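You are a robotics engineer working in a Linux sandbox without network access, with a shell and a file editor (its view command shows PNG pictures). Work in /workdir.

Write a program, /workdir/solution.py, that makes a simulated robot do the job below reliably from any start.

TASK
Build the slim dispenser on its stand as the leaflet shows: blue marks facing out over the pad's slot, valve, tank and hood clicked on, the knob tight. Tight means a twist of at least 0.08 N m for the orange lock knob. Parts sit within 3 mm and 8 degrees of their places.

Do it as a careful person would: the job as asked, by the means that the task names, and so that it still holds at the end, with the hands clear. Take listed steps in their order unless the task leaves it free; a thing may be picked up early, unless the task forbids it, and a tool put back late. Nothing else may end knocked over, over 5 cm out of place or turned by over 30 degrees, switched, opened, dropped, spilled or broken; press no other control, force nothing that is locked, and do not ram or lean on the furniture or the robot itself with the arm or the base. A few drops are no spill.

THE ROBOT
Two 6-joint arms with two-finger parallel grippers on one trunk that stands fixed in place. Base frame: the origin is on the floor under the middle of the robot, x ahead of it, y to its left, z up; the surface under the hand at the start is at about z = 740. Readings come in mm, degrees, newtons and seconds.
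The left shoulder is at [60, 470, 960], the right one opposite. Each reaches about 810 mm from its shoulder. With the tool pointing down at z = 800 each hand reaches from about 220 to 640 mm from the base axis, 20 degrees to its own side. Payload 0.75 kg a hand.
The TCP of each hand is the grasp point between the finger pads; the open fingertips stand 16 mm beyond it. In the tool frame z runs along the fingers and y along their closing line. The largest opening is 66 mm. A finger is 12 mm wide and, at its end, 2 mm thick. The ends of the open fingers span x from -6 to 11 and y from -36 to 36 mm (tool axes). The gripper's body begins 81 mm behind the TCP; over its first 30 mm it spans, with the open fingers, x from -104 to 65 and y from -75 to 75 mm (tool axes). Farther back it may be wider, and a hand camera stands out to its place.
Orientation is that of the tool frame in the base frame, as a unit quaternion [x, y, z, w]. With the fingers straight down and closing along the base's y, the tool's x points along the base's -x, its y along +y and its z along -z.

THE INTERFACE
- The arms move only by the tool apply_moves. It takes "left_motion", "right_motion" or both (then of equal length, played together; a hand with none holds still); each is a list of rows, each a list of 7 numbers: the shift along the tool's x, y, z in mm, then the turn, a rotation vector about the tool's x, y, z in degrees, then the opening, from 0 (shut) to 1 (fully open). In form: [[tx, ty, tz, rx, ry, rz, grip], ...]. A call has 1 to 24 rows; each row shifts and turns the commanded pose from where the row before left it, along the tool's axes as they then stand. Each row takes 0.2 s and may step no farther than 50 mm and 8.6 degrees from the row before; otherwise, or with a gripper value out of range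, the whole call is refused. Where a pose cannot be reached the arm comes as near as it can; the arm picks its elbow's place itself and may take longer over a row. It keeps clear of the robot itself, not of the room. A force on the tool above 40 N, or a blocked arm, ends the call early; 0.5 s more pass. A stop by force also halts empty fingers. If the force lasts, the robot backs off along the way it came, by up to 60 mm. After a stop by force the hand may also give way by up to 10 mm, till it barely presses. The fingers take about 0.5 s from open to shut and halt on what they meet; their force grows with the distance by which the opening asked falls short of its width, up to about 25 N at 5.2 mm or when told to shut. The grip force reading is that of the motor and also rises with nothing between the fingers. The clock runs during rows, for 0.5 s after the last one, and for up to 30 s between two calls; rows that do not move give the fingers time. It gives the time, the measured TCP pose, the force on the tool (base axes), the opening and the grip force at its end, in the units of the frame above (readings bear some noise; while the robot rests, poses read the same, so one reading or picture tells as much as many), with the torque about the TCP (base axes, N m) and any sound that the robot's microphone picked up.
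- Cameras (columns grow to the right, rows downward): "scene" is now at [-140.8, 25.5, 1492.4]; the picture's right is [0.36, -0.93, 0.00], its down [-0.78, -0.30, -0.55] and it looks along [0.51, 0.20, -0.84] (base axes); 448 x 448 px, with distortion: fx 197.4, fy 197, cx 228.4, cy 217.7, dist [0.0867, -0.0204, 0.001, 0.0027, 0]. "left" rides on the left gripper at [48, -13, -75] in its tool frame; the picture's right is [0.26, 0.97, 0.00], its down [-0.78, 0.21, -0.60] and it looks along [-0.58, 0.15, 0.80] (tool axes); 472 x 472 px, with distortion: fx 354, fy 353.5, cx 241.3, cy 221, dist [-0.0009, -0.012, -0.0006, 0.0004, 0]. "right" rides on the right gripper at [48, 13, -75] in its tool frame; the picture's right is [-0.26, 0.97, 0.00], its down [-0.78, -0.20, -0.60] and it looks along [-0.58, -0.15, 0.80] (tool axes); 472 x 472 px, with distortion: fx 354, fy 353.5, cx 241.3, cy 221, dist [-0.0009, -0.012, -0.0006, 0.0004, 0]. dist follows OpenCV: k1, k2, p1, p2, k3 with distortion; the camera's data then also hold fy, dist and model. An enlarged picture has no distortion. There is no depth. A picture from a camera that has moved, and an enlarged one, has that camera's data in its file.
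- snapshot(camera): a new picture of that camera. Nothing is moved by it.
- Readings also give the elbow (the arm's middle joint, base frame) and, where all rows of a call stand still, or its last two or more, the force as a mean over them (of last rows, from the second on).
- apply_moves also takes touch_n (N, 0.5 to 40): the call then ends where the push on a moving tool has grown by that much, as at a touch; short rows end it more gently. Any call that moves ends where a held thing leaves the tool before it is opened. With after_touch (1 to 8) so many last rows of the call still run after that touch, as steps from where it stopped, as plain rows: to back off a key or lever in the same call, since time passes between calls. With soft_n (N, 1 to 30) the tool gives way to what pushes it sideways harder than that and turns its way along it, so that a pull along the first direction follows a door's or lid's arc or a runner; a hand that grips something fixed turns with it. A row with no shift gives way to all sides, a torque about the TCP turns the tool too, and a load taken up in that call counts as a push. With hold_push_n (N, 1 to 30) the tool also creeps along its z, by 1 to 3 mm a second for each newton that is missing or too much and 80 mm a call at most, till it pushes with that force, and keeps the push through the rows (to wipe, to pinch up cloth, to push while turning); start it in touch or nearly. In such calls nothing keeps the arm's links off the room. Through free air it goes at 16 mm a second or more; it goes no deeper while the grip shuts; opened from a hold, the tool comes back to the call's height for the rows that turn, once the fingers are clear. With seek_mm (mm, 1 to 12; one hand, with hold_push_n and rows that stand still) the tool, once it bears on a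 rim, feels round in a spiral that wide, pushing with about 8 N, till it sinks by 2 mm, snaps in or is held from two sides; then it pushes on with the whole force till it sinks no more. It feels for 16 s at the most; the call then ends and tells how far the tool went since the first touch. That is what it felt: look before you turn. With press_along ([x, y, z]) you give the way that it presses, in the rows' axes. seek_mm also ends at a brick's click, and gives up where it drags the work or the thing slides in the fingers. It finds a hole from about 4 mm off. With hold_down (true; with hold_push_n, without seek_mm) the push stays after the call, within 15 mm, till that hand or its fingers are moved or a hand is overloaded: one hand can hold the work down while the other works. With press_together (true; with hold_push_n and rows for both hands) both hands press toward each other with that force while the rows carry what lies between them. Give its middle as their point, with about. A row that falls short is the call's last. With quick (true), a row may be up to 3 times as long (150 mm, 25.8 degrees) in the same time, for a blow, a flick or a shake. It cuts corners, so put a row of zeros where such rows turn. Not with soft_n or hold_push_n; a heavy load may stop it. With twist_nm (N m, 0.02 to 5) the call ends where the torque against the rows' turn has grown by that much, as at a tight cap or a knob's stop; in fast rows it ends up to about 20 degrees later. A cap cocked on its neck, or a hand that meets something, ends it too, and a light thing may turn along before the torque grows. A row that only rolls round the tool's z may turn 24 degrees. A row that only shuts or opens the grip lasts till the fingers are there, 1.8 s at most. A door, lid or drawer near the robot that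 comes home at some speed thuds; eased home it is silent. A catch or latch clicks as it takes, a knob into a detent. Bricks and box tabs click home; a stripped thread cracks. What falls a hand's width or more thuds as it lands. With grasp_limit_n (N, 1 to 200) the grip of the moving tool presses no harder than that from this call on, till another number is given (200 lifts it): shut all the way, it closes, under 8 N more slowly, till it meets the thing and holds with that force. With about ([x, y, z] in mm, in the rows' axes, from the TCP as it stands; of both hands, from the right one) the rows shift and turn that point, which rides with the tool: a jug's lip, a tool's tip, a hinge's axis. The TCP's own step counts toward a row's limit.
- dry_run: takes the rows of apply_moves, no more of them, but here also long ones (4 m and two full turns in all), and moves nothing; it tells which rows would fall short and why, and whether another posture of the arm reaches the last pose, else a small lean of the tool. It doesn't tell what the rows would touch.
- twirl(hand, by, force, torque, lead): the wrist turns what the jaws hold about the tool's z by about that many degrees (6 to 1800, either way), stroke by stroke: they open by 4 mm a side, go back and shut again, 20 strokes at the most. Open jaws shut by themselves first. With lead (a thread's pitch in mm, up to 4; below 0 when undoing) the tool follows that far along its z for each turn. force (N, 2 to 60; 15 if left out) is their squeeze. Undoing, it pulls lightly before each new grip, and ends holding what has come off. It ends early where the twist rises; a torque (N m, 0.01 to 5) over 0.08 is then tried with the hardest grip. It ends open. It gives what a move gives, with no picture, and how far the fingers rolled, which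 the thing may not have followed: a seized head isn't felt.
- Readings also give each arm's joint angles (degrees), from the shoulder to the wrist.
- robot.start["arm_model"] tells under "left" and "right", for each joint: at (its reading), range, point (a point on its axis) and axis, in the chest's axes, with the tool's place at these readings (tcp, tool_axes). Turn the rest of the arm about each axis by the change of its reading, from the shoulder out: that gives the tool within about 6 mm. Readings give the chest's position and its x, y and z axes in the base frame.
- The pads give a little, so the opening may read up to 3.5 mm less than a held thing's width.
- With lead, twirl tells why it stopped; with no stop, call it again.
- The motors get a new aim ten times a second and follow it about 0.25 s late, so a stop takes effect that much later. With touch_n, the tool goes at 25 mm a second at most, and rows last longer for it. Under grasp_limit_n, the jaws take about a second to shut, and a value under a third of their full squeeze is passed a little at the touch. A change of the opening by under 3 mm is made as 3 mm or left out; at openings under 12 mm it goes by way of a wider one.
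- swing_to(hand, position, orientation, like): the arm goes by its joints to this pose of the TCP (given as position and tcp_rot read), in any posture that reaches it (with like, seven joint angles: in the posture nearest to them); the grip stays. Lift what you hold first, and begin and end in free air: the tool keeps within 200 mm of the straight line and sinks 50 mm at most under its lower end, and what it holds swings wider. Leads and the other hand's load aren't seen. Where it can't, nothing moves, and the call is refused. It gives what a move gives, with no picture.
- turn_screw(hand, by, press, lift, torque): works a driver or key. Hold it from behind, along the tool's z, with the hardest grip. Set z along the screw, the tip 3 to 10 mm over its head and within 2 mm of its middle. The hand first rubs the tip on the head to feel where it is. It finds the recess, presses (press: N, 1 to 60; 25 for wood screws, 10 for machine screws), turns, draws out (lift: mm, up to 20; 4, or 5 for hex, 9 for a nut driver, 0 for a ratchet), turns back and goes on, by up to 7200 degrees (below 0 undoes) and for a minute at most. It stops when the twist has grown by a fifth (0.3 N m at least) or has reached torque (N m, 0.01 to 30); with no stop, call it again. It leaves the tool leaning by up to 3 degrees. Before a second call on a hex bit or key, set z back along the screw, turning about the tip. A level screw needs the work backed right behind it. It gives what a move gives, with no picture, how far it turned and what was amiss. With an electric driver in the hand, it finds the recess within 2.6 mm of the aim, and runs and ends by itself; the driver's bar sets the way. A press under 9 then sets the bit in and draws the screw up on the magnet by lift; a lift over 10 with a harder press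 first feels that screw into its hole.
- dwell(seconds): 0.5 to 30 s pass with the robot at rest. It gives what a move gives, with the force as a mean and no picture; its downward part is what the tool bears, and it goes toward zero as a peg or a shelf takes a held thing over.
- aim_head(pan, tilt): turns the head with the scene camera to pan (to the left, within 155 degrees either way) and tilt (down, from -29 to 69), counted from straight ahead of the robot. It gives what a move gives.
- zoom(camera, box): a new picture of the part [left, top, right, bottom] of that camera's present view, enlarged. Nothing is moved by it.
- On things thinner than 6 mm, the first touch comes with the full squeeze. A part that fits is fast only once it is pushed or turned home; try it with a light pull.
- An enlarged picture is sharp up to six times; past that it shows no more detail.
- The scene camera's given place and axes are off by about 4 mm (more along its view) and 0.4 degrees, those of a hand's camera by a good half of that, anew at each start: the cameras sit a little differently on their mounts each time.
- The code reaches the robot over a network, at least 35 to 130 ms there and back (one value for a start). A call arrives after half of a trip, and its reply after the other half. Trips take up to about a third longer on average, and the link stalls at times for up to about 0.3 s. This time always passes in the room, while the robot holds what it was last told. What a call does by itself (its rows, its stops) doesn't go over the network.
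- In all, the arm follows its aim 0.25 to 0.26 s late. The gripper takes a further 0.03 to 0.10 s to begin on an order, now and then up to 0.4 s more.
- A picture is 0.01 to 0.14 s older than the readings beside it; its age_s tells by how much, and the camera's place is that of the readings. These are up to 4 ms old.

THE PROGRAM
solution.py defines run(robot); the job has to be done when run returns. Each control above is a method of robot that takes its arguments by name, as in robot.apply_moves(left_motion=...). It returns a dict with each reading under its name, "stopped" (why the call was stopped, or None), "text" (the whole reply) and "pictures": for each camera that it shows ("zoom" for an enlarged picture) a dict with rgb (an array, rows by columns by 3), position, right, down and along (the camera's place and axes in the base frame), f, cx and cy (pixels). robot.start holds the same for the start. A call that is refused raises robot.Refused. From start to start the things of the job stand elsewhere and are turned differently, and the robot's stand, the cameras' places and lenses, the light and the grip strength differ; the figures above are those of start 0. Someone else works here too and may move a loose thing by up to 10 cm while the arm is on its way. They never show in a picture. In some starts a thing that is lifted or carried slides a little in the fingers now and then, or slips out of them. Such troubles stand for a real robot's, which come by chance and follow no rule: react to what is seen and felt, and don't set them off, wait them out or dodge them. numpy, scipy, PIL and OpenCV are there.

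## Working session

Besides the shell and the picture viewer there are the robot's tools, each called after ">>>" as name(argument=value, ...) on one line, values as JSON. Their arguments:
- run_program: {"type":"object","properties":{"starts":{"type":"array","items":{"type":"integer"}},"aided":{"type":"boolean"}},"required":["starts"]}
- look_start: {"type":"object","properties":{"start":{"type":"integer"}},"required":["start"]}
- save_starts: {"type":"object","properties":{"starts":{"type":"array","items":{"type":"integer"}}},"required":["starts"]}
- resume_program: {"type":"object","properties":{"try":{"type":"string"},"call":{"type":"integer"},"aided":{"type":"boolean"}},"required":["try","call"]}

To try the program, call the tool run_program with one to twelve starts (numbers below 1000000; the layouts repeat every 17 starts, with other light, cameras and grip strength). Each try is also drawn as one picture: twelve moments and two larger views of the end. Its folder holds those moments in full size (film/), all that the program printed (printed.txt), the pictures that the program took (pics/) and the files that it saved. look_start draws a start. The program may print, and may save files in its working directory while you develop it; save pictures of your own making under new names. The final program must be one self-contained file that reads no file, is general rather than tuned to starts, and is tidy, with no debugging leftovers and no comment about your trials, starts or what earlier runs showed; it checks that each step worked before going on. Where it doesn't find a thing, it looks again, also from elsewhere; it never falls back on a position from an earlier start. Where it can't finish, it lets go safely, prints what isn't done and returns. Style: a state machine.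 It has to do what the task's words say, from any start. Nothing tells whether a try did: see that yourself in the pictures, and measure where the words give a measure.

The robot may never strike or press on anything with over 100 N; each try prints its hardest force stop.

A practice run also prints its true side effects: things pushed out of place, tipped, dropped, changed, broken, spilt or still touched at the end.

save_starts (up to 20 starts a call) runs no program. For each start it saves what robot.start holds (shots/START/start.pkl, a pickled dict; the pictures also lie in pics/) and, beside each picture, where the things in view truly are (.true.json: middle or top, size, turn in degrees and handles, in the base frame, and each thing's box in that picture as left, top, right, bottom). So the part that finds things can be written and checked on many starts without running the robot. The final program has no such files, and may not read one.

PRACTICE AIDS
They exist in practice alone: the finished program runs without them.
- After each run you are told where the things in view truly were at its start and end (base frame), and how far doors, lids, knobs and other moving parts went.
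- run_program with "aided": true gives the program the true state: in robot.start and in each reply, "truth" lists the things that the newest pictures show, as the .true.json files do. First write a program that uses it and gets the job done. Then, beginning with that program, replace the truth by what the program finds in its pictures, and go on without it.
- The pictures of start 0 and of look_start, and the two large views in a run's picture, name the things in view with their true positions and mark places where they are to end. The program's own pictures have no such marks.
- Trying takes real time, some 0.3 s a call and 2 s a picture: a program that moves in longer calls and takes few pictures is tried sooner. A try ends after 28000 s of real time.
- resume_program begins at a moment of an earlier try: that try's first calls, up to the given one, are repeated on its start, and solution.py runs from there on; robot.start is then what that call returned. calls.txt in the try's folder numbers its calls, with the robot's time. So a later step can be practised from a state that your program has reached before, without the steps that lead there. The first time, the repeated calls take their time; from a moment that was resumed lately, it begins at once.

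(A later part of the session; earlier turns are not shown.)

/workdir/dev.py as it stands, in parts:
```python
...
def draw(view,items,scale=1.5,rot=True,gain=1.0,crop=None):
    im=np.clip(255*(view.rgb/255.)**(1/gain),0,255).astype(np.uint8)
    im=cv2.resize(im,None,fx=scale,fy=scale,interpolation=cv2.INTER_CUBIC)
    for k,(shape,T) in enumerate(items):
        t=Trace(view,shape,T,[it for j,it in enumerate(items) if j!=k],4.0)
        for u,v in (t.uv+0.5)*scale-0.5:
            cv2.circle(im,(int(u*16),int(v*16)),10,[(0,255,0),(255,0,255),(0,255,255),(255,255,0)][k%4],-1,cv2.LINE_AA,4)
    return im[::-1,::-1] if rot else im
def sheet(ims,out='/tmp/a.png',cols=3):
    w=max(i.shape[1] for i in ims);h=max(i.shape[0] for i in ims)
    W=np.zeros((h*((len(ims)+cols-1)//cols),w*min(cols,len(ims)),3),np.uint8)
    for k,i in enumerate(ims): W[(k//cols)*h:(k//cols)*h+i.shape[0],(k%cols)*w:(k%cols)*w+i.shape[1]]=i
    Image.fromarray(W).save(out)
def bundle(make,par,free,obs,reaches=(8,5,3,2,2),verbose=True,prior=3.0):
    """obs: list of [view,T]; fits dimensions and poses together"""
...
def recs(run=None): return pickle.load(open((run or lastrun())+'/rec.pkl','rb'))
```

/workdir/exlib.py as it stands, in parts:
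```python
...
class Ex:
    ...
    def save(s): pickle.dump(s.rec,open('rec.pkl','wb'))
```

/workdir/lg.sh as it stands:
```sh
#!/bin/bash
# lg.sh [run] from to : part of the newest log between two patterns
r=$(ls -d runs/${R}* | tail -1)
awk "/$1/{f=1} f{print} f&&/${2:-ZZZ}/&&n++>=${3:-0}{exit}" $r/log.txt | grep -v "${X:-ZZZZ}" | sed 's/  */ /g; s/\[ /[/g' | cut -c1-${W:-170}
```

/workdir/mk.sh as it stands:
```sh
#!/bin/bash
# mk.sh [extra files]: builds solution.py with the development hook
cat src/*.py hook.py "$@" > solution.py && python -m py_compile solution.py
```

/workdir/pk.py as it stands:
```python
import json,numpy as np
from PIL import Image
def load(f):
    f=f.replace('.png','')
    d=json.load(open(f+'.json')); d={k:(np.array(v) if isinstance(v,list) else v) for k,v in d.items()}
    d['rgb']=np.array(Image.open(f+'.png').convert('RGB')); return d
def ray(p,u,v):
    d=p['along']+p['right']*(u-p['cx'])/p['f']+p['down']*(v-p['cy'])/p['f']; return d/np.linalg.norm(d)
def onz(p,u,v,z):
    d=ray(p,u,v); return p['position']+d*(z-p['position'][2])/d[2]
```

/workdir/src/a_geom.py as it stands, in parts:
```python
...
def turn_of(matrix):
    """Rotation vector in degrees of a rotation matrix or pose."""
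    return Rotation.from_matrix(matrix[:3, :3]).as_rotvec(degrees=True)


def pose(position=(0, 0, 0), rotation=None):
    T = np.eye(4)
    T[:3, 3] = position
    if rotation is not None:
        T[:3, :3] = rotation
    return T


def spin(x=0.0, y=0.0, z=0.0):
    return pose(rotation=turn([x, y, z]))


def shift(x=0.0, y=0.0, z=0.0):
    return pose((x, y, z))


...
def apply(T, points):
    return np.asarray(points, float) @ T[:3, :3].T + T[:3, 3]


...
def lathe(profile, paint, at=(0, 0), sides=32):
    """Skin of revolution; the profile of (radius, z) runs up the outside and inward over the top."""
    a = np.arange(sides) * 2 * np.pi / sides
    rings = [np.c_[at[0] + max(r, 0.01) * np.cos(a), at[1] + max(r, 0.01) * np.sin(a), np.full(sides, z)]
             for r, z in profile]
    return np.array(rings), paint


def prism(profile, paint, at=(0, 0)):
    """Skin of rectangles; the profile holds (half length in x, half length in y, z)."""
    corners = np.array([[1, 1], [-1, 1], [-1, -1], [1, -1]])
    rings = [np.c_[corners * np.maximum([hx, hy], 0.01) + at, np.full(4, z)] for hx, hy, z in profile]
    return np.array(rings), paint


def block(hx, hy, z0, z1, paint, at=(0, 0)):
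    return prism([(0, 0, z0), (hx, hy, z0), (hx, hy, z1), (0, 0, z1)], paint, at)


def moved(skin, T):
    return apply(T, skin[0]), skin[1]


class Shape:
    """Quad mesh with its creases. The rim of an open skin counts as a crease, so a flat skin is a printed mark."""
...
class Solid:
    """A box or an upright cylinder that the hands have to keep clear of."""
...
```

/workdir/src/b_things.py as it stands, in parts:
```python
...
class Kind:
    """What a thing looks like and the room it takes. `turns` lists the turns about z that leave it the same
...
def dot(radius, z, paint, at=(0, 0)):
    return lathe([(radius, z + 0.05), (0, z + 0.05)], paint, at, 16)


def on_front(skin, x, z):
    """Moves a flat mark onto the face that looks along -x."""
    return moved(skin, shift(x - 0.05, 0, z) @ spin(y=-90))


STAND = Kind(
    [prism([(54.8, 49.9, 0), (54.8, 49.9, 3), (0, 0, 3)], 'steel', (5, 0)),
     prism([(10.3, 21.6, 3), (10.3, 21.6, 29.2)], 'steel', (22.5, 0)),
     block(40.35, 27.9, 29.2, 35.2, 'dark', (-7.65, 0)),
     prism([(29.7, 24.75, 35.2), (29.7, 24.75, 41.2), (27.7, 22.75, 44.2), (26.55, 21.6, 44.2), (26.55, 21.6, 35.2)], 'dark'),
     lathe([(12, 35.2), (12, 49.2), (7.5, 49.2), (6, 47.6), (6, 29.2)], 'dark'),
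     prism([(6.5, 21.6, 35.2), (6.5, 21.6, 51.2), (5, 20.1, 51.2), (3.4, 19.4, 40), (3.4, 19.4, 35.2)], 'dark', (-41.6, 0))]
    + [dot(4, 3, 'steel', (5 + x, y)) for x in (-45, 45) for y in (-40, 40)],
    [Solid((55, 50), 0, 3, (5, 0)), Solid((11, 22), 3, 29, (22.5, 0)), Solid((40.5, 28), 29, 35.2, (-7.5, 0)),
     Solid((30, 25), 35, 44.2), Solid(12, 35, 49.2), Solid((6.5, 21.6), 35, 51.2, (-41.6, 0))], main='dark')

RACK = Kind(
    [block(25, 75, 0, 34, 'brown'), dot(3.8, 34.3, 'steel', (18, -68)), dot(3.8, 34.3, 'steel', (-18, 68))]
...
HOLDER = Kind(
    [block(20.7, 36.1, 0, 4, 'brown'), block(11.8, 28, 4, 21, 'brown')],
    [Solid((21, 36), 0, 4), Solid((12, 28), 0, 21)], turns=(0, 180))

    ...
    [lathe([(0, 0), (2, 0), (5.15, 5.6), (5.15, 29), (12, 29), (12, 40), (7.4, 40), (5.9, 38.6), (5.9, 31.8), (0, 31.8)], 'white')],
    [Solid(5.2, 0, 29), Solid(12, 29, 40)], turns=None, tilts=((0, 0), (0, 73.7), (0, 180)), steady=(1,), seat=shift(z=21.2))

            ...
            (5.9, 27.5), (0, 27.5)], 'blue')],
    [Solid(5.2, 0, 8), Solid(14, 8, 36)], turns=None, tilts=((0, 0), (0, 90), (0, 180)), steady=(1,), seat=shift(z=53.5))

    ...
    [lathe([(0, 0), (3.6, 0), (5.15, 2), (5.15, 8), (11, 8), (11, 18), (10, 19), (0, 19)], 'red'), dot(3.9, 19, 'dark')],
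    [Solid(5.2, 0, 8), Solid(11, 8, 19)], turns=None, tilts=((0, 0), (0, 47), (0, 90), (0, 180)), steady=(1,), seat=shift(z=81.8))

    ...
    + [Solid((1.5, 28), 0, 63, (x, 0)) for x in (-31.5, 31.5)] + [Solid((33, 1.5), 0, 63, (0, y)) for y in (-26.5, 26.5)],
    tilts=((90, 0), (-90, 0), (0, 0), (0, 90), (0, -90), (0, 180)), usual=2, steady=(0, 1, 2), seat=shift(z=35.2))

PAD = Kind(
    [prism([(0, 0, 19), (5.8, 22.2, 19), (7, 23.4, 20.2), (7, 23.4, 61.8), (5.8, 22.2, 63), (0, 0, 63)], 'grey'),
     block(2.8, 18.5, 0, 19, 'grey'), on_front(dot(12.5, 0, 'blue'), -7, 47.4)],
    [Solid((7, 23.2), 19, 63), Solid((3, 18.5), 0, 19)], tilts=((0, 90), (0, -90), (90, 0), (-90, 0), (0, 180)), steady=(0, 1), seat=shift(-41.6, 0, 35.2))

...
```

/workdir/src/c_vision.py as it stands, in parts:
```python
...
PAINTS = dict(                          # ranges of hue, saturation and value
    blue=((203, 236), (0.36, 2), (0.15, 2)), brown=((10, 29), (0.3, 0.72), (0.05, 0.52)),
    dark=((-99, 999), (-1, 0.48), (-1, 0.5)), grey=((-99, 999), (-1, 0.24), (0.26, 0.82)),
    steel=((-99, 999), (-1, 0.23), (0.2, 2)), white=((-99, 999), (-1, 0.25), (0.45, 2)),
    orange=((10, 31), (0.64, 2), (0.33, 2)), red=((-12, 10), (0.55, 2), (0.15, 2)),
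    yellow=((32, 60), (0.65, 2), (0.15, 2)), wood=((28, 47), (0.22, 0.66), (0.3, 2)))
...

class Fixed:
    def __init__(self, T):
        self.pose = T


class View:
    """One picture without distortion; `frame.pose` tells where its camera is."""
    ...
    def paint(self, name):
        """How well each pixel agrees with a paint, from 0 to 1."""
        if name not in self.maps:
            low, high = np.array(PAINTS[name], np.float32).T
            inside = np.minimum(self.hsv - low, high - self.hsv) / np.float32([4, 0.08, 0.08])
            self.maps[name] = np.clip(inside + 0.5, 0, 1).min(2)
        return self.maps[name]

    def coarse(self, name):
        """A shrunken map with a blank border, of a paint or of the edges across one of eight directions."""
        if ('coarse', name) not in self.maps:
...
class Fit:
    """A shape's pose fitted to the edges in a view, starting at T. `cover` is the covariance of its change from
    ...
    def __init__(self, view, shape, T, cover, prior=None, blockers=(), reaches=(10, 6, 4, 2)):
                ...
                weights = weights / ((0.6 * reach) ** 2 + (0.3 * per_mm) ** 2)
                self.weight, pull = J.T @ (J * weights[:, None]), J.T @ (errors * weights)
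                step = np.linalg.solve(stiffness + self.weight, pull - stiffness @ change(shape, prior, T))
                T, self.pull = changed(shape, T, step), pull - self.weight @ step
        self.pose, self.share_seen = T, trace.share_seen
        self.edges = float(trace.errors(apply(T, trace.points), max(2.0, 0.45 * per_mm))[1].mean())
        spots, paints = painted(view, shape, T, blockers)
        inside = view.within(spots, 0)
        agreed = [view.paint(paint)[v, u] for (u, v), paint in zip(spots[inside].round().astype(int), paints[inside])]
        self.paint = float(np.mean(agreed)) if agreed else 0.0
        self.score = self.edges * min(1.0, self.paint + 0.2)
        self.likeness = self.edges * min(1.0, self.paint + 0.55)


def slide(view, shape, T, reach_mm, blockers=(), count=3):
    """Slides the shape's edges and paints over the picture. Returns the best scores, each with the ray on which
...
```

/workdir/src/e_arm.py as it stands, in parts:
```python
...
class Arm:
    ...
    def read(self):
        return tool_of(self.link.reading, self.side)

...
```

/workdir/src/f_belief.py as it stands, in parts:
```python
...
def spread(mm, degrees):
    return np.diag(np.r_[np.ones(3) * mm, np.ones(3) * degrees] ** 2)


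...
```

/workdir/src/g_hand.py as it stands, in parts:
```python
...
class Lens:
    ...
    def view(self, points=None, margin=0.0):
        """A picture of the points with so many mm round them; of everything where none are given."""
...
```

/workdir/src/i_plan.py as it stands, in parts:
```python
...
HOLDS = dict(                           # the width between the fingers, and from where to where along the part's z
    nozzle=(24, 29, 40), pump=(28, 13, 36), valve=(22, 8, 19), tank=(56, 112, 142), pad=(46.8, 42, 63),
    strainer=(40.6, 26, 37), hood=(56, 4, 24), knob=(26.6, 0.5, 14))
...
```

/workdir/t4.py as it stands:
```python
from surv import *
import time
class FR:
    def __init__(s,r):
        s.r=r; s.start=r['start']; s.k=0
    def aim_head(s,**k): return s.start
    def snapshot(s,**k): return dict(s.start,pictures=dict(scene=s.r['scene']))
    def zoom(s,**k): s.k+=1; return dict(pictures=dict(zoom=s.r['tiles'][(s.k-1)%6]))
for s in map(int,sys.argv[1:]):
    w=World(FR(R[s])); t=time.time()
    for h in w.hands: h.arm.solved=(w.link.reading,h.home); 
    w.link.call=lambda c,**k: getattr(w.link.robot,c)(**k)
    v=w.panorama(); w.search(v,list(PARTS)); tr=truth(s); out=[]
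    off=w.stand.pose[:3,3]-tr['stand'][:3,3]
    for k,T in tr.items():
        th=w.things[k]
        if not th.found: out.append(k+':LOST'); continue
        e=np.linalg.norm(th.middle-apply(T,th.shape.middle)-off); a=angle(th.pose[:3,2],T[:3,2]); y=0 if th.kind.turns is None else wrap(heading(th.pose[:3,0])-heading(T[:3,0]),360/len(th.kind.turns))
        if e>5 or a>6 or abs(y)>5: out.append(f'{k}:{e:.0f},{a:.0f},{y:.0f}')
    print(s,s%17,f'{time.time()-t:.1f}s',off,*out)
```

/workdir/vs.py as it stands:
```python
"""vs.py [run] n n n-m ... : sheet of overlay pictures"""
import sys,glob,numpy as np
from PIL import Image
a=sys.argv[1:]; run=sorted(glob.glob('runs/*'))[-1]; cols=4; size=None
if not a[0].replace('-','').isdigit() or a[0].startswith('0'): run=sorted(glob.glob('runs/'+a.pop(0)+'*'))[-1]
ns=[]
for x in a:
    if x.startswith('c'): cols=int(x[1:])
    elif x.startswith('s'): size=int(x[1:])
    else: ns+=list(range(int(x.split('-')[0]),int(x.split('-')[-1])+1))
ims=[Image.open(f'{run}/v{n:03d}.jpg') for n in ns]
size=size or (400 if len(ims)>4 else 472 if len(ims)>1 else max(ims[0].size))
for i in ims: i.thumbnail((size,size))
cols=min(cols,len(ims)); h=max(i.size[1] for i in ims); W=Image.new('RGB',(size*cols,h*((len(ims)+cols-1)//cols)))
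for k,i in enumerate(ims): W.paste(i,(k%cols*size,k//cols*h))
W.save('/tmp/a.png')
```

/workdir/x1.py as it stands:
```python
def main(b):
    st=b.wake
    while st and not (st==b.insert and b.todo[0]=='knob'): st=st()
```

```bash
cd /workdir && grep -n "^[A-Z]" runs/020*/log.txt | tr '\n' ';' | sed 's/ cpu/ c/g; s/  */ /g' | cut -c1-1800; echo; X=" stand " ./lg.sh "ALIGN tank" ZZZ | sed 's/lag\[[^]]*\]//' | cut -c1-160
```

```text
1:WAKE c0;10:SURVEY c1;24:PLAN c5;25:APPROACH nozzle right 24 35 0.6 seat c5;31:GRASP c6;41:LIFT c6;44:CARRY c6;52:ALIGN nozzle right 24.1 35 0.6 seat c7;76:INSERT c8;94:RELEASE c9;97:VERIFY c9;102:SURVEY c10;113:PLAN c11;114:APPROACH pump left 28 25 0.2 seat c11;120:GRASP c11;130:LIFT c12;133:CARRY c12;141:ALIGN pump left 28.0 25 0.0 seat c12;169:INSERT c15;187:RELEASE c16;190:VERIFY c16;197:SURVEY c16;206:PLAN c17;207:APPROACH valve right 22 35 0.4 seat c17;212:GRASP c18;222:LIFT c18;225:CARRY c18;233:ALIGN valve right 21.9 35 0.3 seat c19;265:INSERT c21;290:RELEASE c22;293:VERIFY c22;300:SURVEY c23;309:PLAN c24;310:APPROACH tank left 59 35 7.1 aside[-110. 155. -0.3] c25;314:GRASP c25;324:LIFT c26;327:CARRY c26;331:SET_DOWN tank left 59.6 35 4.5 aside[-110. 155. -0.4] c27;337:RELEASE c27;340:SURVEY c27;347:PLAN c28;348:APPROACH tank left 56 25 0.0 seat c28;353:GRASP c29;363:LIFT c29;366:CARRY c29;373:ALIGN tank left 56.8 25 0.0 seat c30;399:INSERT c32;419:RELEASE c33;422:VERIFY c33;427:SURVEY c33;434:PLAN c34;435:APPROACH pad left 46.8 45 2.8 seat c34;442:GRASP c34;449:SETBACK the pad is not where it was;450:Traceback (most recent call last):;

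ALIGN tank left 56.8 25 0.0 seat cpu30
 93 True tank s=0.57 p=0.44 v=0.65 d=[-0. 0. -0. 0. 0. 0.] seat[2.5 -0.6 93.3] [0.5 -1. 0.1] inhand[-0. 0.2 0.2] [-0.4 -0.8 -0. ]
 94 True tank s=0.81 p=0.98 v=0.83 d=[-0.8 -2.6 -1.7 -0. 1.4 -1.1] seat[-0.3 -2.1 92.2] [0.4 -0.2 -0.5] inhand[0. 0.1 0.1] [-0.4 -0.8 -0. ]
 t264 l3 at[416.9 90.1 988.1]  F[2.5 -3.4 -0.5] w55.3 
 95 True tank s=0.57 p=0.45 v=0.65 d=[0. 0. -0.1 0. 0. -0. ] seat[-2.4 0.7 81.3] [1.1 0.5 -0.7] inhand[0. 0.2 0.2] [-0.4 -0.8 -0. ]
 96 True tank s=0.80 p=0.98 v=0.85 d=[0.3 1. -0.5 -0.1 -0.1 0. ] seat[-2. 1.2 80.9] [1.1 0.4 -0.6] inhand[0. 0.2 0.2] [-0.4 -0.8 -0. ]
 t266 l9 at[418.5 90.7 940.5]  F[1.1 -0.7 0.7] w55.3 
 97 True tank s=0.59 p=0.47 v=0.65 d=[-0.1 0. -0. 0. 0.1 -0. ] seat[0.2 0.1 33.7] [0.3 0. 0. ] inhand[0. 0.2 0.2] [-0.4 -0.8 -0. ]
 98 True tank s=0.85 p=0.96 v=0.78 d=[-0.2 0.9 -0.1 0.2 -0.1 -0.1] seat[0. 0.9 33.5] [0.4 -0. -0.1] inhand[0. 0.2 0.2] [-0.4 -0.8 -0. ]
 t268 l3 at[418.5 91.4 930.5]  F[0.6 0.5 0.1] w55.3 
 99 True tank s=0.54 p=0.50 v=0.65 d=[-0.1 -0. -0.1 0. 0.1 -0. ] seat[0. 1.4 23.5] [0.3 -0. 0.3] inhand[0. 0.1 0.2] [-0.4 -0.7 -0. ]
 100 True tank s=0.86 p=0.96 v=0.79 d=[0.5 -0.2 0.1 0.1 -0.2 0.1] seat[0.5 1.4 23.6] [0.4 -0.1 0.3] inhand[0. 0.1 0.2] [-0.4 -0.7 -0. ]
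 t269 l1 at[418.5 90.3 928.1]  F[1.1 0.3 0.5] w55.3 
 101 True tank s=0.53 p=0.47 v=0.65 d=[-0. -0. 0. -0.1 0. 0. ] seat[0.7 -0. 21.2] [0.2 -0.2 0.4] inhand[0.1 0.1 0.2] [-0.4 -0.7 -0. ]
 102 True tank s=0.83 p=0.96 v=0.78 d=[0.2 0.1 -0.4 0. 0.1 -0.1] seat[0.8 0. 21. ] [0.2 -0.2 0.4] inhand[0.1 0.1 0.2] [-0.4 -0.7 -0. ]
 t271 l1 at[417.4 90.2 925.8]  F[0.6 -0.1 -0.7] w55.3 
INSERT cpu32
 t272 l2 at[417.3 89.5 921.6]  F[0.2 -1.2 -0.4] w55.3 
 t273 l2 at[417.2 90.3 915.4]  F[0.7 0.2 0.7] w55.3 
 t274 l2 at[417.7 90.2 908.8]  F[-0.4 -0.9 -0.5] w55.3 
 t275 l2 at[418.5 90. 908.5]  F[-1.2 1. 5.2] w55.3 
 103 True tank s=0.54 p=0.46 v=0.65 d=[-0.2 0. 0. 0. 0.3 -0. ] seat[1.4 -0.5 1.5] [0.1 -0.5 -0.2] inhand[0.1 0.1 0.1] [-0.4 -0.7 -0. ]
 104 True tank s=0.82 p=0.97 v=0.76 d=[-0.3 0.3 0.2 0.2 0.3 -0. ] seat[0.9 -0.2 1.6] [0.2 -0.4 -0.2] inhand[0.1 0.2 0.1] [-0.4 -0.7 -0. ]
 t276 l4 at[419. 90.4 908.2]  F[1. -1.1 16.1] w55.3 
 105 True tank s=0.55 p=0.45 v=0.65 d=[-0.3 0.1 0.1 0.1 0.3 0. ] seat[1.3 -0.2 1.4] [0. -0.4 0. ] inhand[0.1 0.2 0.1] [-0.4 -0.7 -0. ]
 106 True tank s=0.81 p=0.97 v=0.76 d=[-0.1 0.3 0.5 0.3 0.3 -0.1] seat[1.1 0.1 1.5] [0.1 -0.3 -0. ] inhand[0.1 0.2 0.1] [-0.5 -0.7 -0. ]
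 t278 l4 at[419.2 90.5 906.9]  F[3.1 -2.6 23.1] w55.3 heard: snap
 107 True tank s=0.55 p=0.47 v=0.65 d=[-0.3 0.2 0.2 0.3 0.3 0. ] seat[0.6 -0.2 0.2] [-0. -0. 0.1] inhand[0.1 0.2 0.1] [-0.5 -0.6 -0. ]
 108 True tank s=0.87 p=0.96 v=0.76 d=[-0.1 -0.1 0.3 0. 0.2 -0.1] seat[0.4 -0.2 0.4] [0. 0. 0.1] inhand[0.1 0.2 0.1] [-0.5 -0.6 -0. ]
 t280 l4 at[419.1 90.4 906.9]  F[0.3 -3.3 6.7] w55.3 
RELEASE cpu33
 t282 l1 at[418.8 90.5 907.3]  F[0.3 1.1 -1.1] w66.0 
 t284 l5 at[396.1 90.3 964.4]  F[-0.3 -0.6 -1. ] w66.0 
VERIFY cpu33
 109 True tank s=0.58 p=0.43 v=0.66 d=[-1.6 -0.4 -0.3 0.3 0.8 -0.3] seat[-1.5 -0.3 0.1] [0.3 0.6 -0.3]
 110 True tank s=0.84 p=1.00 v=0.88 d=[0.9 -0.2 0.7 0.2 -0.4 0.2] seat[-0.1 -0.2 0.7] [0.4 0.2 -0.2]
SURVEY cpu33
 t288 l16 at[291. 474.8 1052.2]  F[2.5 -0.9 1.1] w66.0 
 t294 r24 at[300.2 -455.8 1057.4]  F[1.3 -0.1 1.2] w34.4 
 111 True hood s=0.90 p=0.96 v=1.00 d=[0. 0. -0. -0.1 0.2 -0. ] at[303.2 115. 757. ]
 111 True pad s=0.77 p=0.99 v=0.87 d=[0.1 0. -0.2 -0. 0. -0. ] at[430.8 -60.4 775. ]
 111 True strainer s=0.87 p=1.00 v=1.00 d=[0. -0. -0.1 -0. 0.1 1.2] at[288.9 23.2 758.4]
 111 True knob s=0.80 p=0.94 v=1.00 d=[-0. -0. 0. -0. -0. -0.2] at[463.4 201.1 747. ]
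PLAN cpu34
APPROACH pad left 46.8 45 2.8 seat cpu34
 t295 l1 at[289.1 474.4 1051.2]  F[2. -0.1 0.3] w66.0 
 t301 l24 at[357.6 -37.1 923.7]  F[-1.9 4.4 0.4] w66.0 
 t302 l2 at[368.6 -56.2 861.7]  F[-1.3 4.3 0.2] w66.0 
 112 True pad s=0.62 p=0.95 v=0.76 d=[4.1 0.8 -3.7 0.5 1.9 -0.5] at[433.9 -60.7 774.7]
 112 None rack 
 112 True holder s=0.79 p=0.91 v=0.22 d=[1.6 0.2 0.4 -0.1 -0.1 -0.5] 
GRASP cpu34
 t304 l5 at[411.3 -53.9 828.5]  F[-0.9 4.9 1.1] w66.0 
 113 True pad s=0.60 p=0.56 v=0.86 d=[0.4 -0.3 -1.1 0.3 0.9 0.2] at[432.6 -61.2 774.3]
 t306 l6 at[423.5 -56.5 813.3]  F[-2.3 4.4 2.4] w66.0 
 114 True pad s=0.47 p=0.28 v=0.86 d=[-0.8 0.1 0.1 -0. 0.8 -0.3] at[432.5 -61.1 774.3]
 t307 l3 at[432. -53.9 805.8]  F[-1.9 5.6 2. ] w66.0 
 115 False pad s=0.37 p=0.08 v=0.86 d=[-0.4 0.1 0.1 0.4 1.1 0.5] at[432.5 -61.1 774.3]
SETBACK the pad is not where it was
Traceback (most recent call last):
 File "solution.py", line 1945, in run
 try: main(b)
 ~~~~^^^
 File "solution.py", line 1951, in main
 while st and not (st==b.insert and b.todo[0]=='knob'): st=st()
 ~~^^
 File "solution.py", line 1938, in g
 try: return f(self)
 ~^^^^^^
 File "solution.py", line 1727, in grasp
 self.confirm()
 ~~~~~~~~~~~~^^
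 File "solution.py", line 1712, in confirm
 raise Setback('the %s is not where it was' % part.name)
<run_path>.Setback: the pad is not where it was
```

```bash
cd /workdir && python vs.py 89 93 104 112 113 115 c3
```

```text
(no output)
```

View /tmp/a.png

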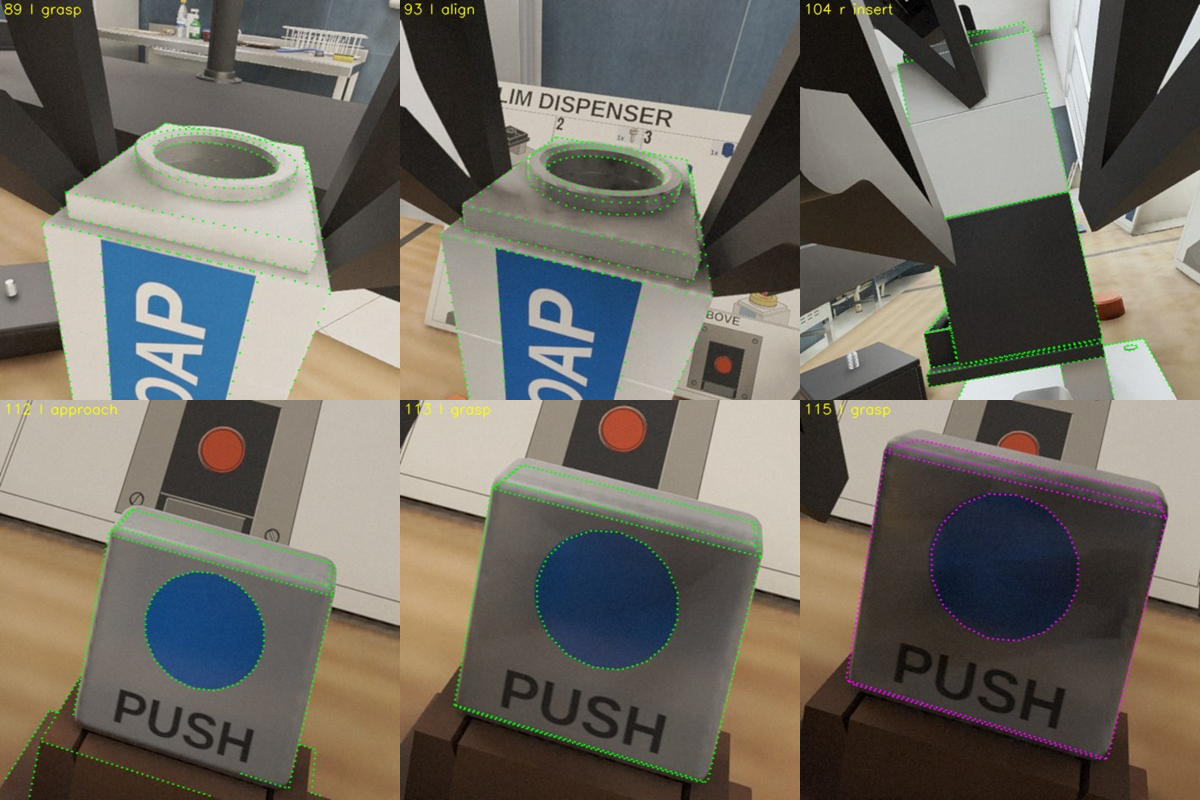

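```bash
cd /workdir && ls runs/020*/pics | tail -12; cat m_parts.py | head -70; python - <<'EOF'
import glob,numpy as np
from PIL import Image
fs=sorted(glob.glob('/workdir/runs/020*/pics/*zoom*.png'))[-4:]
W=Image.new('RGB',(1400,700))
for k,f in enumerate((fs[0],fs[2])):
    a=np.array(Image.open(f).convert('RGB'))[::-1,::-1]; a=(255*(a/255.)**.6).astype(np.uint8); W.paste(Image.fromarray(a).resize((700,700),Image.BICUBIC),(700*k,0))
W.save('/tmp/a.png')
EOF
```

```text
312_zoom.json
312_zoom.png
313_zoom.json
313_zoom.png
317_zoom.json
317_zoom.png
319_zoom.json
319_zoom.png
321_zoom.json
321_zoom.png
323_zoom.json
323_zoom.png
from dev import *
def P(p): return type('P',(),p)
def tank(p):
    g=P(p)
    return Shape([prism([(33-g.w,g.hy-g.w,g.zd-3),(33-g.w,g.hy-g.w,0),(33,g.hy,0),(33,g.hy,g.zd)],'dark'),
      prism([(33,g.hy,g.zd),(33,g.hy,g.z1),(g.sx,g.sy,g.z1),(g.sx,g.sy,g.z2),(0.1,0.1,g.z2)],'white'),
      lathe([(g.r,g.z2),(g.r,g.z3),(g.rc,g.z3),(g.rh,g.z3-g.cd),(g.rh,g.z2+.01)],'white'),
      moved(prism([(g.z1/2,g.l,0),(0,0,0)],'blue'),shift(-33.05,0,g.z1/2)@spin(y=-90))])
def hood(p):
    g=P(p)
    return Shape([block(33,g.hy,0,g.h,'dark'),lathe([(g.r,g.h),(g.r,g.t-g.c),(g.rt,g.t),(0,g.t)],'steel',sides=16)])
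def knob(p):
    g=P(p); return Shape([lathe([(0,0),(13.3,0),(13.3,g.h-g.c),(g.rt,g.h),(0,g.h)],'orange')])
def strainer(p):
    g=P(p); return Shape([lathe([(0,0),(g.rb,0),(g.r,g.c),(g.r,g.z1),(g.R,g.z1),(g.R,37),(g.ri,37),(g.ri,g.zi),(0,g.zi)],'yellow')])
def nozzle(p):
    g=P(p); return Shape([lathe([(0,0),(g.rt,0),(g.r,g.zt),(g.r,g.z1),(12,g.z1),(12,g.h-g.c),(12-g.c,g.h),(g.rc,g.h),(g.rh,g.h-g.cd),(g.rh,g.zi),(0,g.zi)],'white')])
def rack(p):
    g=P(p)
    sk=[block(g.hx,g.hy,0,g.h,'brown'),lathe([(g.rh,g.h+.05),(0,g.h+.05)],'dark',(0,50),16),
       lathe([(g.sr,g.h+.5),(0,g.h+.5)],'steel',(g.sx,-g.sy),16),lathe([(g.sr,g.h+.5),(0,g.h+.5)],'steel',(-g.sx,g.sy),16),
       lathe([(g.pR,g.h),(g.pR,g.p1),(g.pr,g.p1),(g.pr,g.ph-g.pc),(g.pr-g.pc,g.ph),(g.prc,g.ph),(g.prh,g.ph-g.pcd),(g.prh,g.pzi),(0,g.pzi)],'blue'),
       lathe([(g.vr,g.h),(g.vr,g.vh-g.vc),(g.vr-g.vc,g.vh),(0,g.vh)],'red',(0,-50)),lathe([(g.vd,g.vh+.05),(0,g.vh+.05)],'dark',(0,-50),16)]
    return Shape(sk)
def pad(p):
    g=P(p)
    return Shape([block(g.bx,g.by,0,g.bz,'brown'),block(g.hx,g.hy,g.bz,g.hz,'brown'),
      prism([(0,0,g.z0),(g.x-g.c,g.y-g.c,g.z0),(g.x,g.y,g.z0+g.c),(g.x,g.y,g.z1-g.c),(g.x-g.c,g.y-g.c,g.z1),(0,0,g.z1)],'grey',(g.o,0)),
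      moved(lathe([(g.dr,0),(0,0)],'blue'),shift(g.o-g.x-.05,0,g.dz)@spin(y=-90))])
rec=recs('runs/007_start4')
def job(make,par,tags,T0,fixed=(),reach=15,out=None):
    obs=[]
    for r in rec:
        if r['tag'] in tags:
            v=View(r['pic']); T,s=hunt(v,make(par),T0,reach,yaws=(-3,0,3),scales=(0.96,1,1.04)); obs.append([v,T])
    par=bundle(make,par,[k for k in par if k not in fixed],obs,(12,10,8,6,5,3,2,2),prior=2)
    print([ (T[:3,3]-T0[:3,3]).round(1).tolist() for v,T in obs])
    return [draw(v,[(make(par),T)],0.85,gain=1.4) for v,T in obs]
if __name__=='__main__':
    a=job(tank,dict(hy=28,w=2.5,zd=68,z1=141,z2=148,z3=152,sx=30,sy=25,r=20.5,rc=17.5,rh=16,cd=1.5,l=14),['tank'],pose((340,264,768))@spin(z=67)@spin(y=90)@spin(z=-90)@shift(z=-76))
    b=job(hood,dict(hy=28,h=24,r=3,t=34,c=1,rt=2),['hood'],pose((306,119,740))@spin(z=44+90))
    c=job(knob,dict(h=14,c=1,rt=12.3),['knob'],pose((465,206,740)),fixed=['h'])
    d=job(strainer,dict(rb=13,r=15,c=2,z1=28,R=20.3,ri=12.5,zi=3),['strainer'],pose((293,27,740)),fixed=['R','zi','rb','c'])
    e=job(nozzle,dict(rt=2.5,r=5.7,zt=6,z1=28,h=40,c=.5,rc=7.5,rh=6,cd=1.6,zi=30),['nozzle'],pose((330,-211,740)),fixed=['h'])
    f=job(rack,dict(hx=22,hy=75,h=36,rh=6,sr=4,sx=16,sy=69,pR=14,p1=52,pr=13.5,ph=62,pc=.5,prc=7.5,prh=6,pcd=1.6,pzi=53,vr=11,vh=45,vc=1,vd=4),['rack','pump'],pose((325,-100,740)))
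    g=job(pad,dict(bx=19,by=33,bz=4,hx=10,hy=27,hz=20,z0=21,z1=67,x=7,y=23,c=1.2,o=0,dr=12,dz=49),['pad'],pose((435,-55,740)),fixed=['z1'])
    sheet([a[1],a[4],a[5],b[2],e[0],f[0],f[3],g[1]],cols=4)
```

View /tmp/a.png

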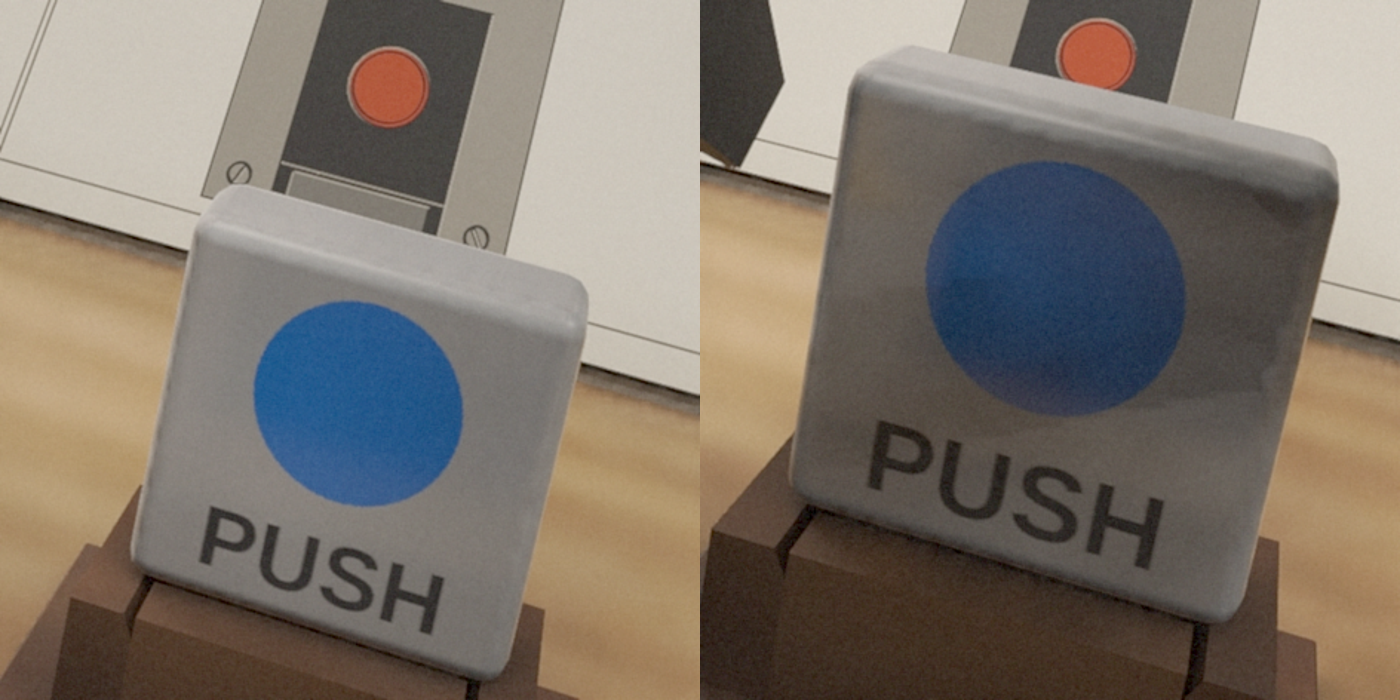

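```bash
cd /workdir && python - <<'EOF'
p='/workdir/src/a_geom.py'; s=open(p).read()
s=s.replace('''def moved(skin, T):''','''def pillow(hx, hy, z0, z1, r, paint):
    """A block with its edges rounded to the radius r."""
    arc = np.radians(np.linspace(0, 90, 6))
    a = (arc + np.radians([[0], [90], [180], [270]])).ravel()
    core = np.repeat([[1, 1], [-1, 1], [-1, -1], [1, -1]], len(arc), axis=0) * (hx - r, hy - r)
    levels = [(np.sin(b), z0 + r - r * np.cos(b)) for b in arc] + [(np.cos(b), z1 - r + r * np.sin(b)) for b in arc]
    rings = [np.c_[core + max(r * out, 0.01) * np.c_[np.cos(a), np.sin(a)], np.full(len(a), z)] for out, z in levels]
    return np.array([rings[0] * (0.001, 0.001, 1), *rings, rings[-1] * (0.001, 0.001, 1)]), paint


def moved(skin, T):''')
open(p,'w').write(s)
EOF
cat >> dev.py <<'EOF'
def picview(f):
    j=json.load(open(f.replace('.png','.json'))); j['rgb']=np.array(Image.open(f).convert('RGB')); return j
EOF
cat runs/020*/pics/317_zoom.json; cat > m_pad.py <<'EOF'
from dev import *
def P(p): return type('P',(),p)
def pad(p):
    g=P(p)
    return Shape([block(g.bx,g.by,0,g.bz,'brown'),block(g.hx,g.hy,g.bz,g.hz,'brown'),pillow(g.x,g.y,g.z0,g.z1,g.r,'grey'),
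      moved(lathe([(g.dr,0),(0,0)],'blue'),shift(-g.x-.05,0,g.dz)@spin(y=-90))])
par=dict(bx=20.7,by=36,bz=4,hx=11.8,hy=28,hz=21,z0=22,z1=67,x=7,y=23,r=2.5,dr=12.5,dz=51)
pics=[picview(f) for f in sorted(glob.glob('runs/020*/pics/*zoom*.png'))[-4:]]+[r['pic'] for r in recs('runs/007_start4') if r['tag']=='pad']
obs=[]
for pic in pics:
    v=View(pic); sh=pad(par); T0=pose((435,-55,740)); best=None
    for sc in (.94,.97,1,1.03,1.06):
        m=apply(T0,sh.middle); T=pose((m-v.eye)*(sc-1))@T0
        for _,ray in slide(v,sh,T,20,(),2):
            m=apply(T,sh.middle); f=Fit(v,sh,pose(v.eye+ray*np.linalg.norm(m-v.eye)-m)@T,spread(5,3),reaches=(16,12,8,6,4,2))
            if best is None or f.edges>best.edges: best=f
    obs.append([v,best.pose])
par=bundle(pad,par,[k for k in par if k not in('z1','y','bz')],obs,(12,10,8,6,5,3,2,2),prior=2)
print([turn_of(T).round(1).tolist() for v,T in obs])
sheet([draw(v,[(pad(par),T)],0.85,gain=1.6) for v,T in obs][:8],cols=4)
EOF
python m_pad.py
```

```text
{"position": [281.5, -67.4, 877.4], "right": [-0.1439, 0.9736, -0.1769], "down": [0.0971, 0.1918, 0.9766], "along": [0.9848, 0.1234, -0.1221], "f": 952.8, "cx": 200.5, "cy": 597.6, "age_s": 0.028}bx=19.91±0.03 by=34.91±0.03 hx=11.44±0.03 hy=27.03±0.02 hz=20.44±0.03 z0=20.82±0.04 x=6.81±0.02 r=3.19±0.07 dr=12.08±0.01 dz=50.29±0.03
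scores [0.83 0.81 0.83 0.83 0.83 0.84 0.89]
[[1.6, -0.0, -1.4], [1.7, 0.1, -1.3], [1.7, 0.1, -1.3], [1.8, 0.1, -1.3], [4.4, 3.7, -6.0], [3.9, 2.7, -6.5], [4.3, 3.1, -4.7]]
```

```bash
cd /workdir && python - <<'EOF'
p='/workdir/src/b_things.py'; s=open(p).read()
a=s.index('STAND = Kind('); b=s.index('RACK = Kind(')
s=s[:a]+'''STAND = Kind(
    [prism([(55, 50, 0), (55, 50, 3.8), (0, 0, 3.8)], 'steel', (5, 0)),
     prism([(10.3, 21.6, 3.8), (10.3, 21.6, 30)], 'steel', (22.5, 0)),
     block(40.4, 28, 30, 36, 'dark', (-7.6, 0)),
     prism([(29.7, 24.75, 36), (29.7, 24.75, 42), (27.7, 22.75, 45), (26.55, 21.6, 45), (26.55, 21.6, 36)], 'dark'),
     lathe([(12, 36), (12, 50), (7.5, 50), (6, 48.4), (6, 30)], 'dark'),
     prism([(6.5, 21.6, 36), (6.5, 21.6, 52), (5, 20.1, 52), (3.4, 19.4, 40.8), (3.4, 19.4, 36)], 'dark', (-41.6, 0))]
    + [dot(4, 3.8, 'steel', (5 + x, y)) for x in (-45, 45) for y in (-40, 40)],
    [Solid((55, 50), 0, 4, (5, 0)), Solid((11, 22), 4, 30, (22.5, 0)), Solid((40.5, 28), 30, 36, (-7.5, 0)),
     Solid((30, 25), 36, 45), Solid(12, 36, 50), Solid((6.5, 21.6), 36, 52, (-41.6, 0))], main='dark')

'''+s[b:]
s=s.replace("[block(20.7, 36.1, 0, 4, 'brown'), block(11.8, 28, 4, 21, 'brown')]","[block(20, 35, 0, 4, 'brown'), block(11.5, 27, 4, 20.6, 'brown')]")
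s=s.replace("[Solid((21, 36), 0, 4), Solid((12, 28), 0, 21)]","[Solid((20, 35), 0, 4), Solid((11.5, 27), 0, 21)]")
s=s.replace('''    [prism([(0, 0, 19), (5.8, 22.2, 19), (7, 23.4, 20.2), (7, 23.4, 61.8), (5.8, 22.2, 63), (0, 0, 63)], 'grey'),
     block(2.8, 18.5, 0, 19, 'grey'), on_front(dot(12.5, 0, 'blue'), -7, 47.4)],
    [Solid((7, 23.2), 19, 63), Solid((3, 18.5), 0, 19)]''','''    [pillow(6.9, 23, 17, 63, 3.1, 'grey'), block(2.8, 18.5, 0, 17, 'grey'), on_front(dot(12.1, 0, 'blue'), -6.9, 46.3)],
    [Solid((7, 23), 17, 63), Solid((3, 18.5), 0, 17)]''')
s=s.replace("shift(z=21.2)","shift(z=22)").replace("shift(z=53.5)","shift(z=54)").replace("shift(z=81.8)","shift(z=82.3)")
s=s.replace("shift(z=35.2)","shift(z=36)").replace("shift(-41.6, 0, 35.2)","shift(-41.6, 0, 36)").replace("160.2","161.2").replace("177.2","178").replace("201.2","202")
open(p,'w').write(s)
p='/workdir/src/i_plan.py'; s=open(p).read()
s=s.replace("pad=(46.8, 42, 63)","pad=(46, 38, 61)")
open(p,'w').write(s)
p='/workdir/src/c_vision.py'; s=open(p).read()
s=s.replace('''class Fixed:''','''def agreement(hsv, paint, slack=0.0):
    """How well colours agree with a paint, from 0 to 1. Slack allows for deep shade and coloured light."""
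    low, high = np.array(PAINTS[paint], np.float32).T
    inside = np.minimum(hsv - low + np.float32([8, 0.15, 0.3]) * slack, high - hsv + np.float32([8, 0.15, 0]) * slack)
    return np.clip(inside / np.float32([4, 0.08, 0.08]) + 0.5, 0, 1).min(-1)


class Fixed:''')
s=s.replace('''        """How well each pixel agrees with a paint, from 0 to 1."""
        if name not in self.maps:
            low, high = np.array(PAINTS[name], np.float32).T
            inside = np.minimum(self.hsv - low, high - self.hsv) / np.float32([4, 0.08, 0.08])
            self.maps[name] = np.clip(inside + 0.5, 0, 1).min(2)
        return self.maps[name]
''','''        if name not in self.maps:
            self.maps[name] = agreement(self.hsv, name)
        return self.maps[name]

    def colours(self, uv):
        u, v = uv.round().astype(int).T
        return self.hsv[v, u]
''')
s=s.replace('''        agreed = [view.paint(paint)[v, u] for (u, v), paint in zip(spots[inside].round().astype(int), paints[inside])]
        self.paint = float(np.mean(agreed)) if agreed else 0.0
        self.score = self.edges * min(1.0, self.paint + 0.2)
        self.likeness = self.edges * min(1.0, self.paint + 0.55)
''','''        colours, paints = view.colours(spots[inside]), paints[inside]
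        strict, self.paint = (sum(agreement(colours[paints == paint], paint, slack).sum() for paint in set(paints))
                              / max(len(paints), 1) for slack in (0.0, 1.0))
        self.score = self.edges * min(1.0, strict + 0.2)
        self.likeness = self.edges * min(1.0, self.paint + 0.4)
''')
open(p,'w').write(s)
EOF
./mk.sh x1.py; python t4.py 17 18 19 20 21 22 23 24 25 26 27 28 29 30 31 32 33 2>&1 | cut -c1-100
```

```text
17 0 7.9s [ 4.86  2.6  -0.04]
18 1 5.0s [-10.93  -0.35  -0.03]
19 2 6.6s [ 5.83 -1.86  0.02]
20 3 9.8s [5.87 5.47 0.02] leaflet:92,0,0
21 4 6.8s [ 0.84 -3.11 -0.06]
22 5 7.5s [10.05  0.79 -0.06]
23 6 7.5s [-0.52 -9.24 -0.  ]
24 7 6.9s [-1.98  4.73 -0.04]
25 8 8.5s [-2.88  3.8  -0.06]
26 9 6.4s [-2.51 -2.63  0.09]
27 10 6.1s [ 5.38 -4.67  0.09] nozzle:1,15,0 tank:1,0,180
28 11 7.1s [6.7  2.81 0.02]
29 12 5.6s [ 9.44  3.86 -0.04] tank:2,0,-180
30 13 5.8s [ 1.66  2.6  -0.01]
31 14 5.7s [ 5.64 -3.19 -0.02]
32 15 5.1s [-0.84  0.01 -0.  ]
33 16 5.2s [-3.17 -1.65  0.01]
```

>>> run_program(starts=[4], aided=true)

```text
start 4: the program ran to its end; ended at 217 s after 200 calls; force stops 0; side effects: none; picture: runs/021_start4/film.png
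truly, at the start (base frame, mm): white nozzle middle [330.0, -211.0, 760.0], turned 49.0 degrees; blue pump middle [325.0, -100.0, 784.0], turned -90.0 degrees; grey push pad middle [435.0, -55.0, 775.0], turned -90.0 degrees; yellow strainer middle [293.0, 27.0, 758.0], turned -18.0 degrees; red valve middle [325.0, -150.0, 776.0], turned -90.0 degrees; dispenser tank body middle [340.0, 264.0, 768.0], turned 67.0 degrees; tank hood middle [306.0, 119.0, 757.0], turned 44.0 degrees; orange lock knob middle [465.0, 206.0, 747.0], turned -160.0 degrees; dispenser leaflet middle [639.0, 90.0, 873.0], turned -90.0 degrees
truly, at the end (base frame, mm): blue pump middle [419.0, 90.0, 812.0], turned 15.0 degrees; grey push pad middle [435.0, -55.0, 775.0], turned -90.0 degrees; yellow strainer middle [293.0, 27.0, 758.0], turned -18.0 degrees; red valve middle [419.0, 90.0, 832.0], turned 176.0 degrees; dispenser tank body middle [231.0, 183.0, 773.0], turned 2.0 degrees; tank hood middle [308.0, 118.0, 757.0], turned 46.0 degrees; orange lock knob middle [465.0, 206.0, 747.0], turned -160.0 degrees; blue cartridge middle [400.0, 570.0, 772.0], turned -90.0 degrees; dispenser leaflet middle [639.0, 90.0, 873.0], turned -90.0 degrees
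truly, parts that move: light switch rocker turns from -7 (shut) to 7 (open) degrees: 7 at the start, 7 to 7 on the way, 7 at the end
EXC Setback('the tank slipped out')
```

```bash
cd /workdir && X=" stand " ./lg.sh "APPROACH tank" SETBACK | cut -c1-170
```

```text
APPROACH tank left 59 35 7.1 aside[-110. 155. -0.4] cpu30
 t198 l1 at[291.1 478.4 1051.2] lag[3. -2.2 6. 1.2 -0.3 -0. ] F[1.1 0.4 -0.4] w66.0 
 t201 l12 at[387.6 375.3 850. ] lag[3.7 1.2 -1.3 0.9 -0. 0.3] F[-2.4 0.6 0.3] w66.0 
 77 True tank s=0.58 p=1.00 v=0.61 d=[0.6 1.1 -2. -0. -0.2 0. ] at[339.2 259.8 768. ]
GRASP cpu30
 t202 l4 at[378. 352.5 813.2] lag[-2.8 4.2 -3.1 0.9 0.8 -0. ] F[1. 0.7 0.9] w66.0 
 78 True tank s=0.63 p=1.00 v=0.61 d=[0.2 -0.1 -0.1 0.1 0.1 0.1] at[339.3 259.7 768. ]
 t204 l5 at[374.3 346.5 796.9] lag[-2.8 4.4 -3.1 1. 0.8 -0.1] F[0.2 -0.4 1. ] w66.0 
 79 True tank s=0.64 p=1.00 v=0.60 d=[0.1 -0.1 -0.1 0. 0. -0.1] at[339.4 259.7 768. ]
 t206 l3 at[372.4 341. 787.3] lag[-3.3 4.1 -2.5 1. 0.7 -0.2] F[0.5 -0.3 0.9] w66.0 
 80 True tank s=0.68 p=1.00 v=0.60 d=[-0. 0. 0.5 -0.5 0.3 0. ] at[339.3 259.8 768. ]
 t207 l1 at[371.1 338.9 785.9] lag[-3.1 4.3 -3.1 1. 0.8 -0.2] F[0.8 0.4 1.1] w66.0 
 t208 l1 at[371.1 338. 785.4] lag[-3.1 5.2 -2.6 1.1 0.7 -0.4] F[1.4 2.3 6.3] w58.1 
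 81 True tank s=0.61 p=1.00 v=0.60 d=[-2.5 -0.9 -2.4 2.2 0.8 -1.4] at[336.9 258.9 765.7] inhand[0.5 0.3 0.8] [-1.8 -1.7 0.2]
LIFT cpu31
 t210 l5 at[372.9 337.9 818.9] lag[4.5 3.9 7.2 1.1 -1.2 -0.2] F[-0.5 0.2 -3.6] w58.1 
 82 True tank s=0.61 p=1.00 v=0.60 d=[-0.1 -0. -0.2 0.1 0.2 -0.1] at[338.8 258.4 799.2] inhand[0.5 0.3 1. ] [-2. -1.7 0.1]
CARRY cpu31
 t216 l24 at[306.1 353.4 936.9] lag[8.4 -50.7 24.7 2.3 -16.7 -18.7] F[1.4 -2.2 0. ] w0.0 stopped in row 21 (left hand): the held thing left the tool; the commanded pose i
SETBACK the tank slipped out
```

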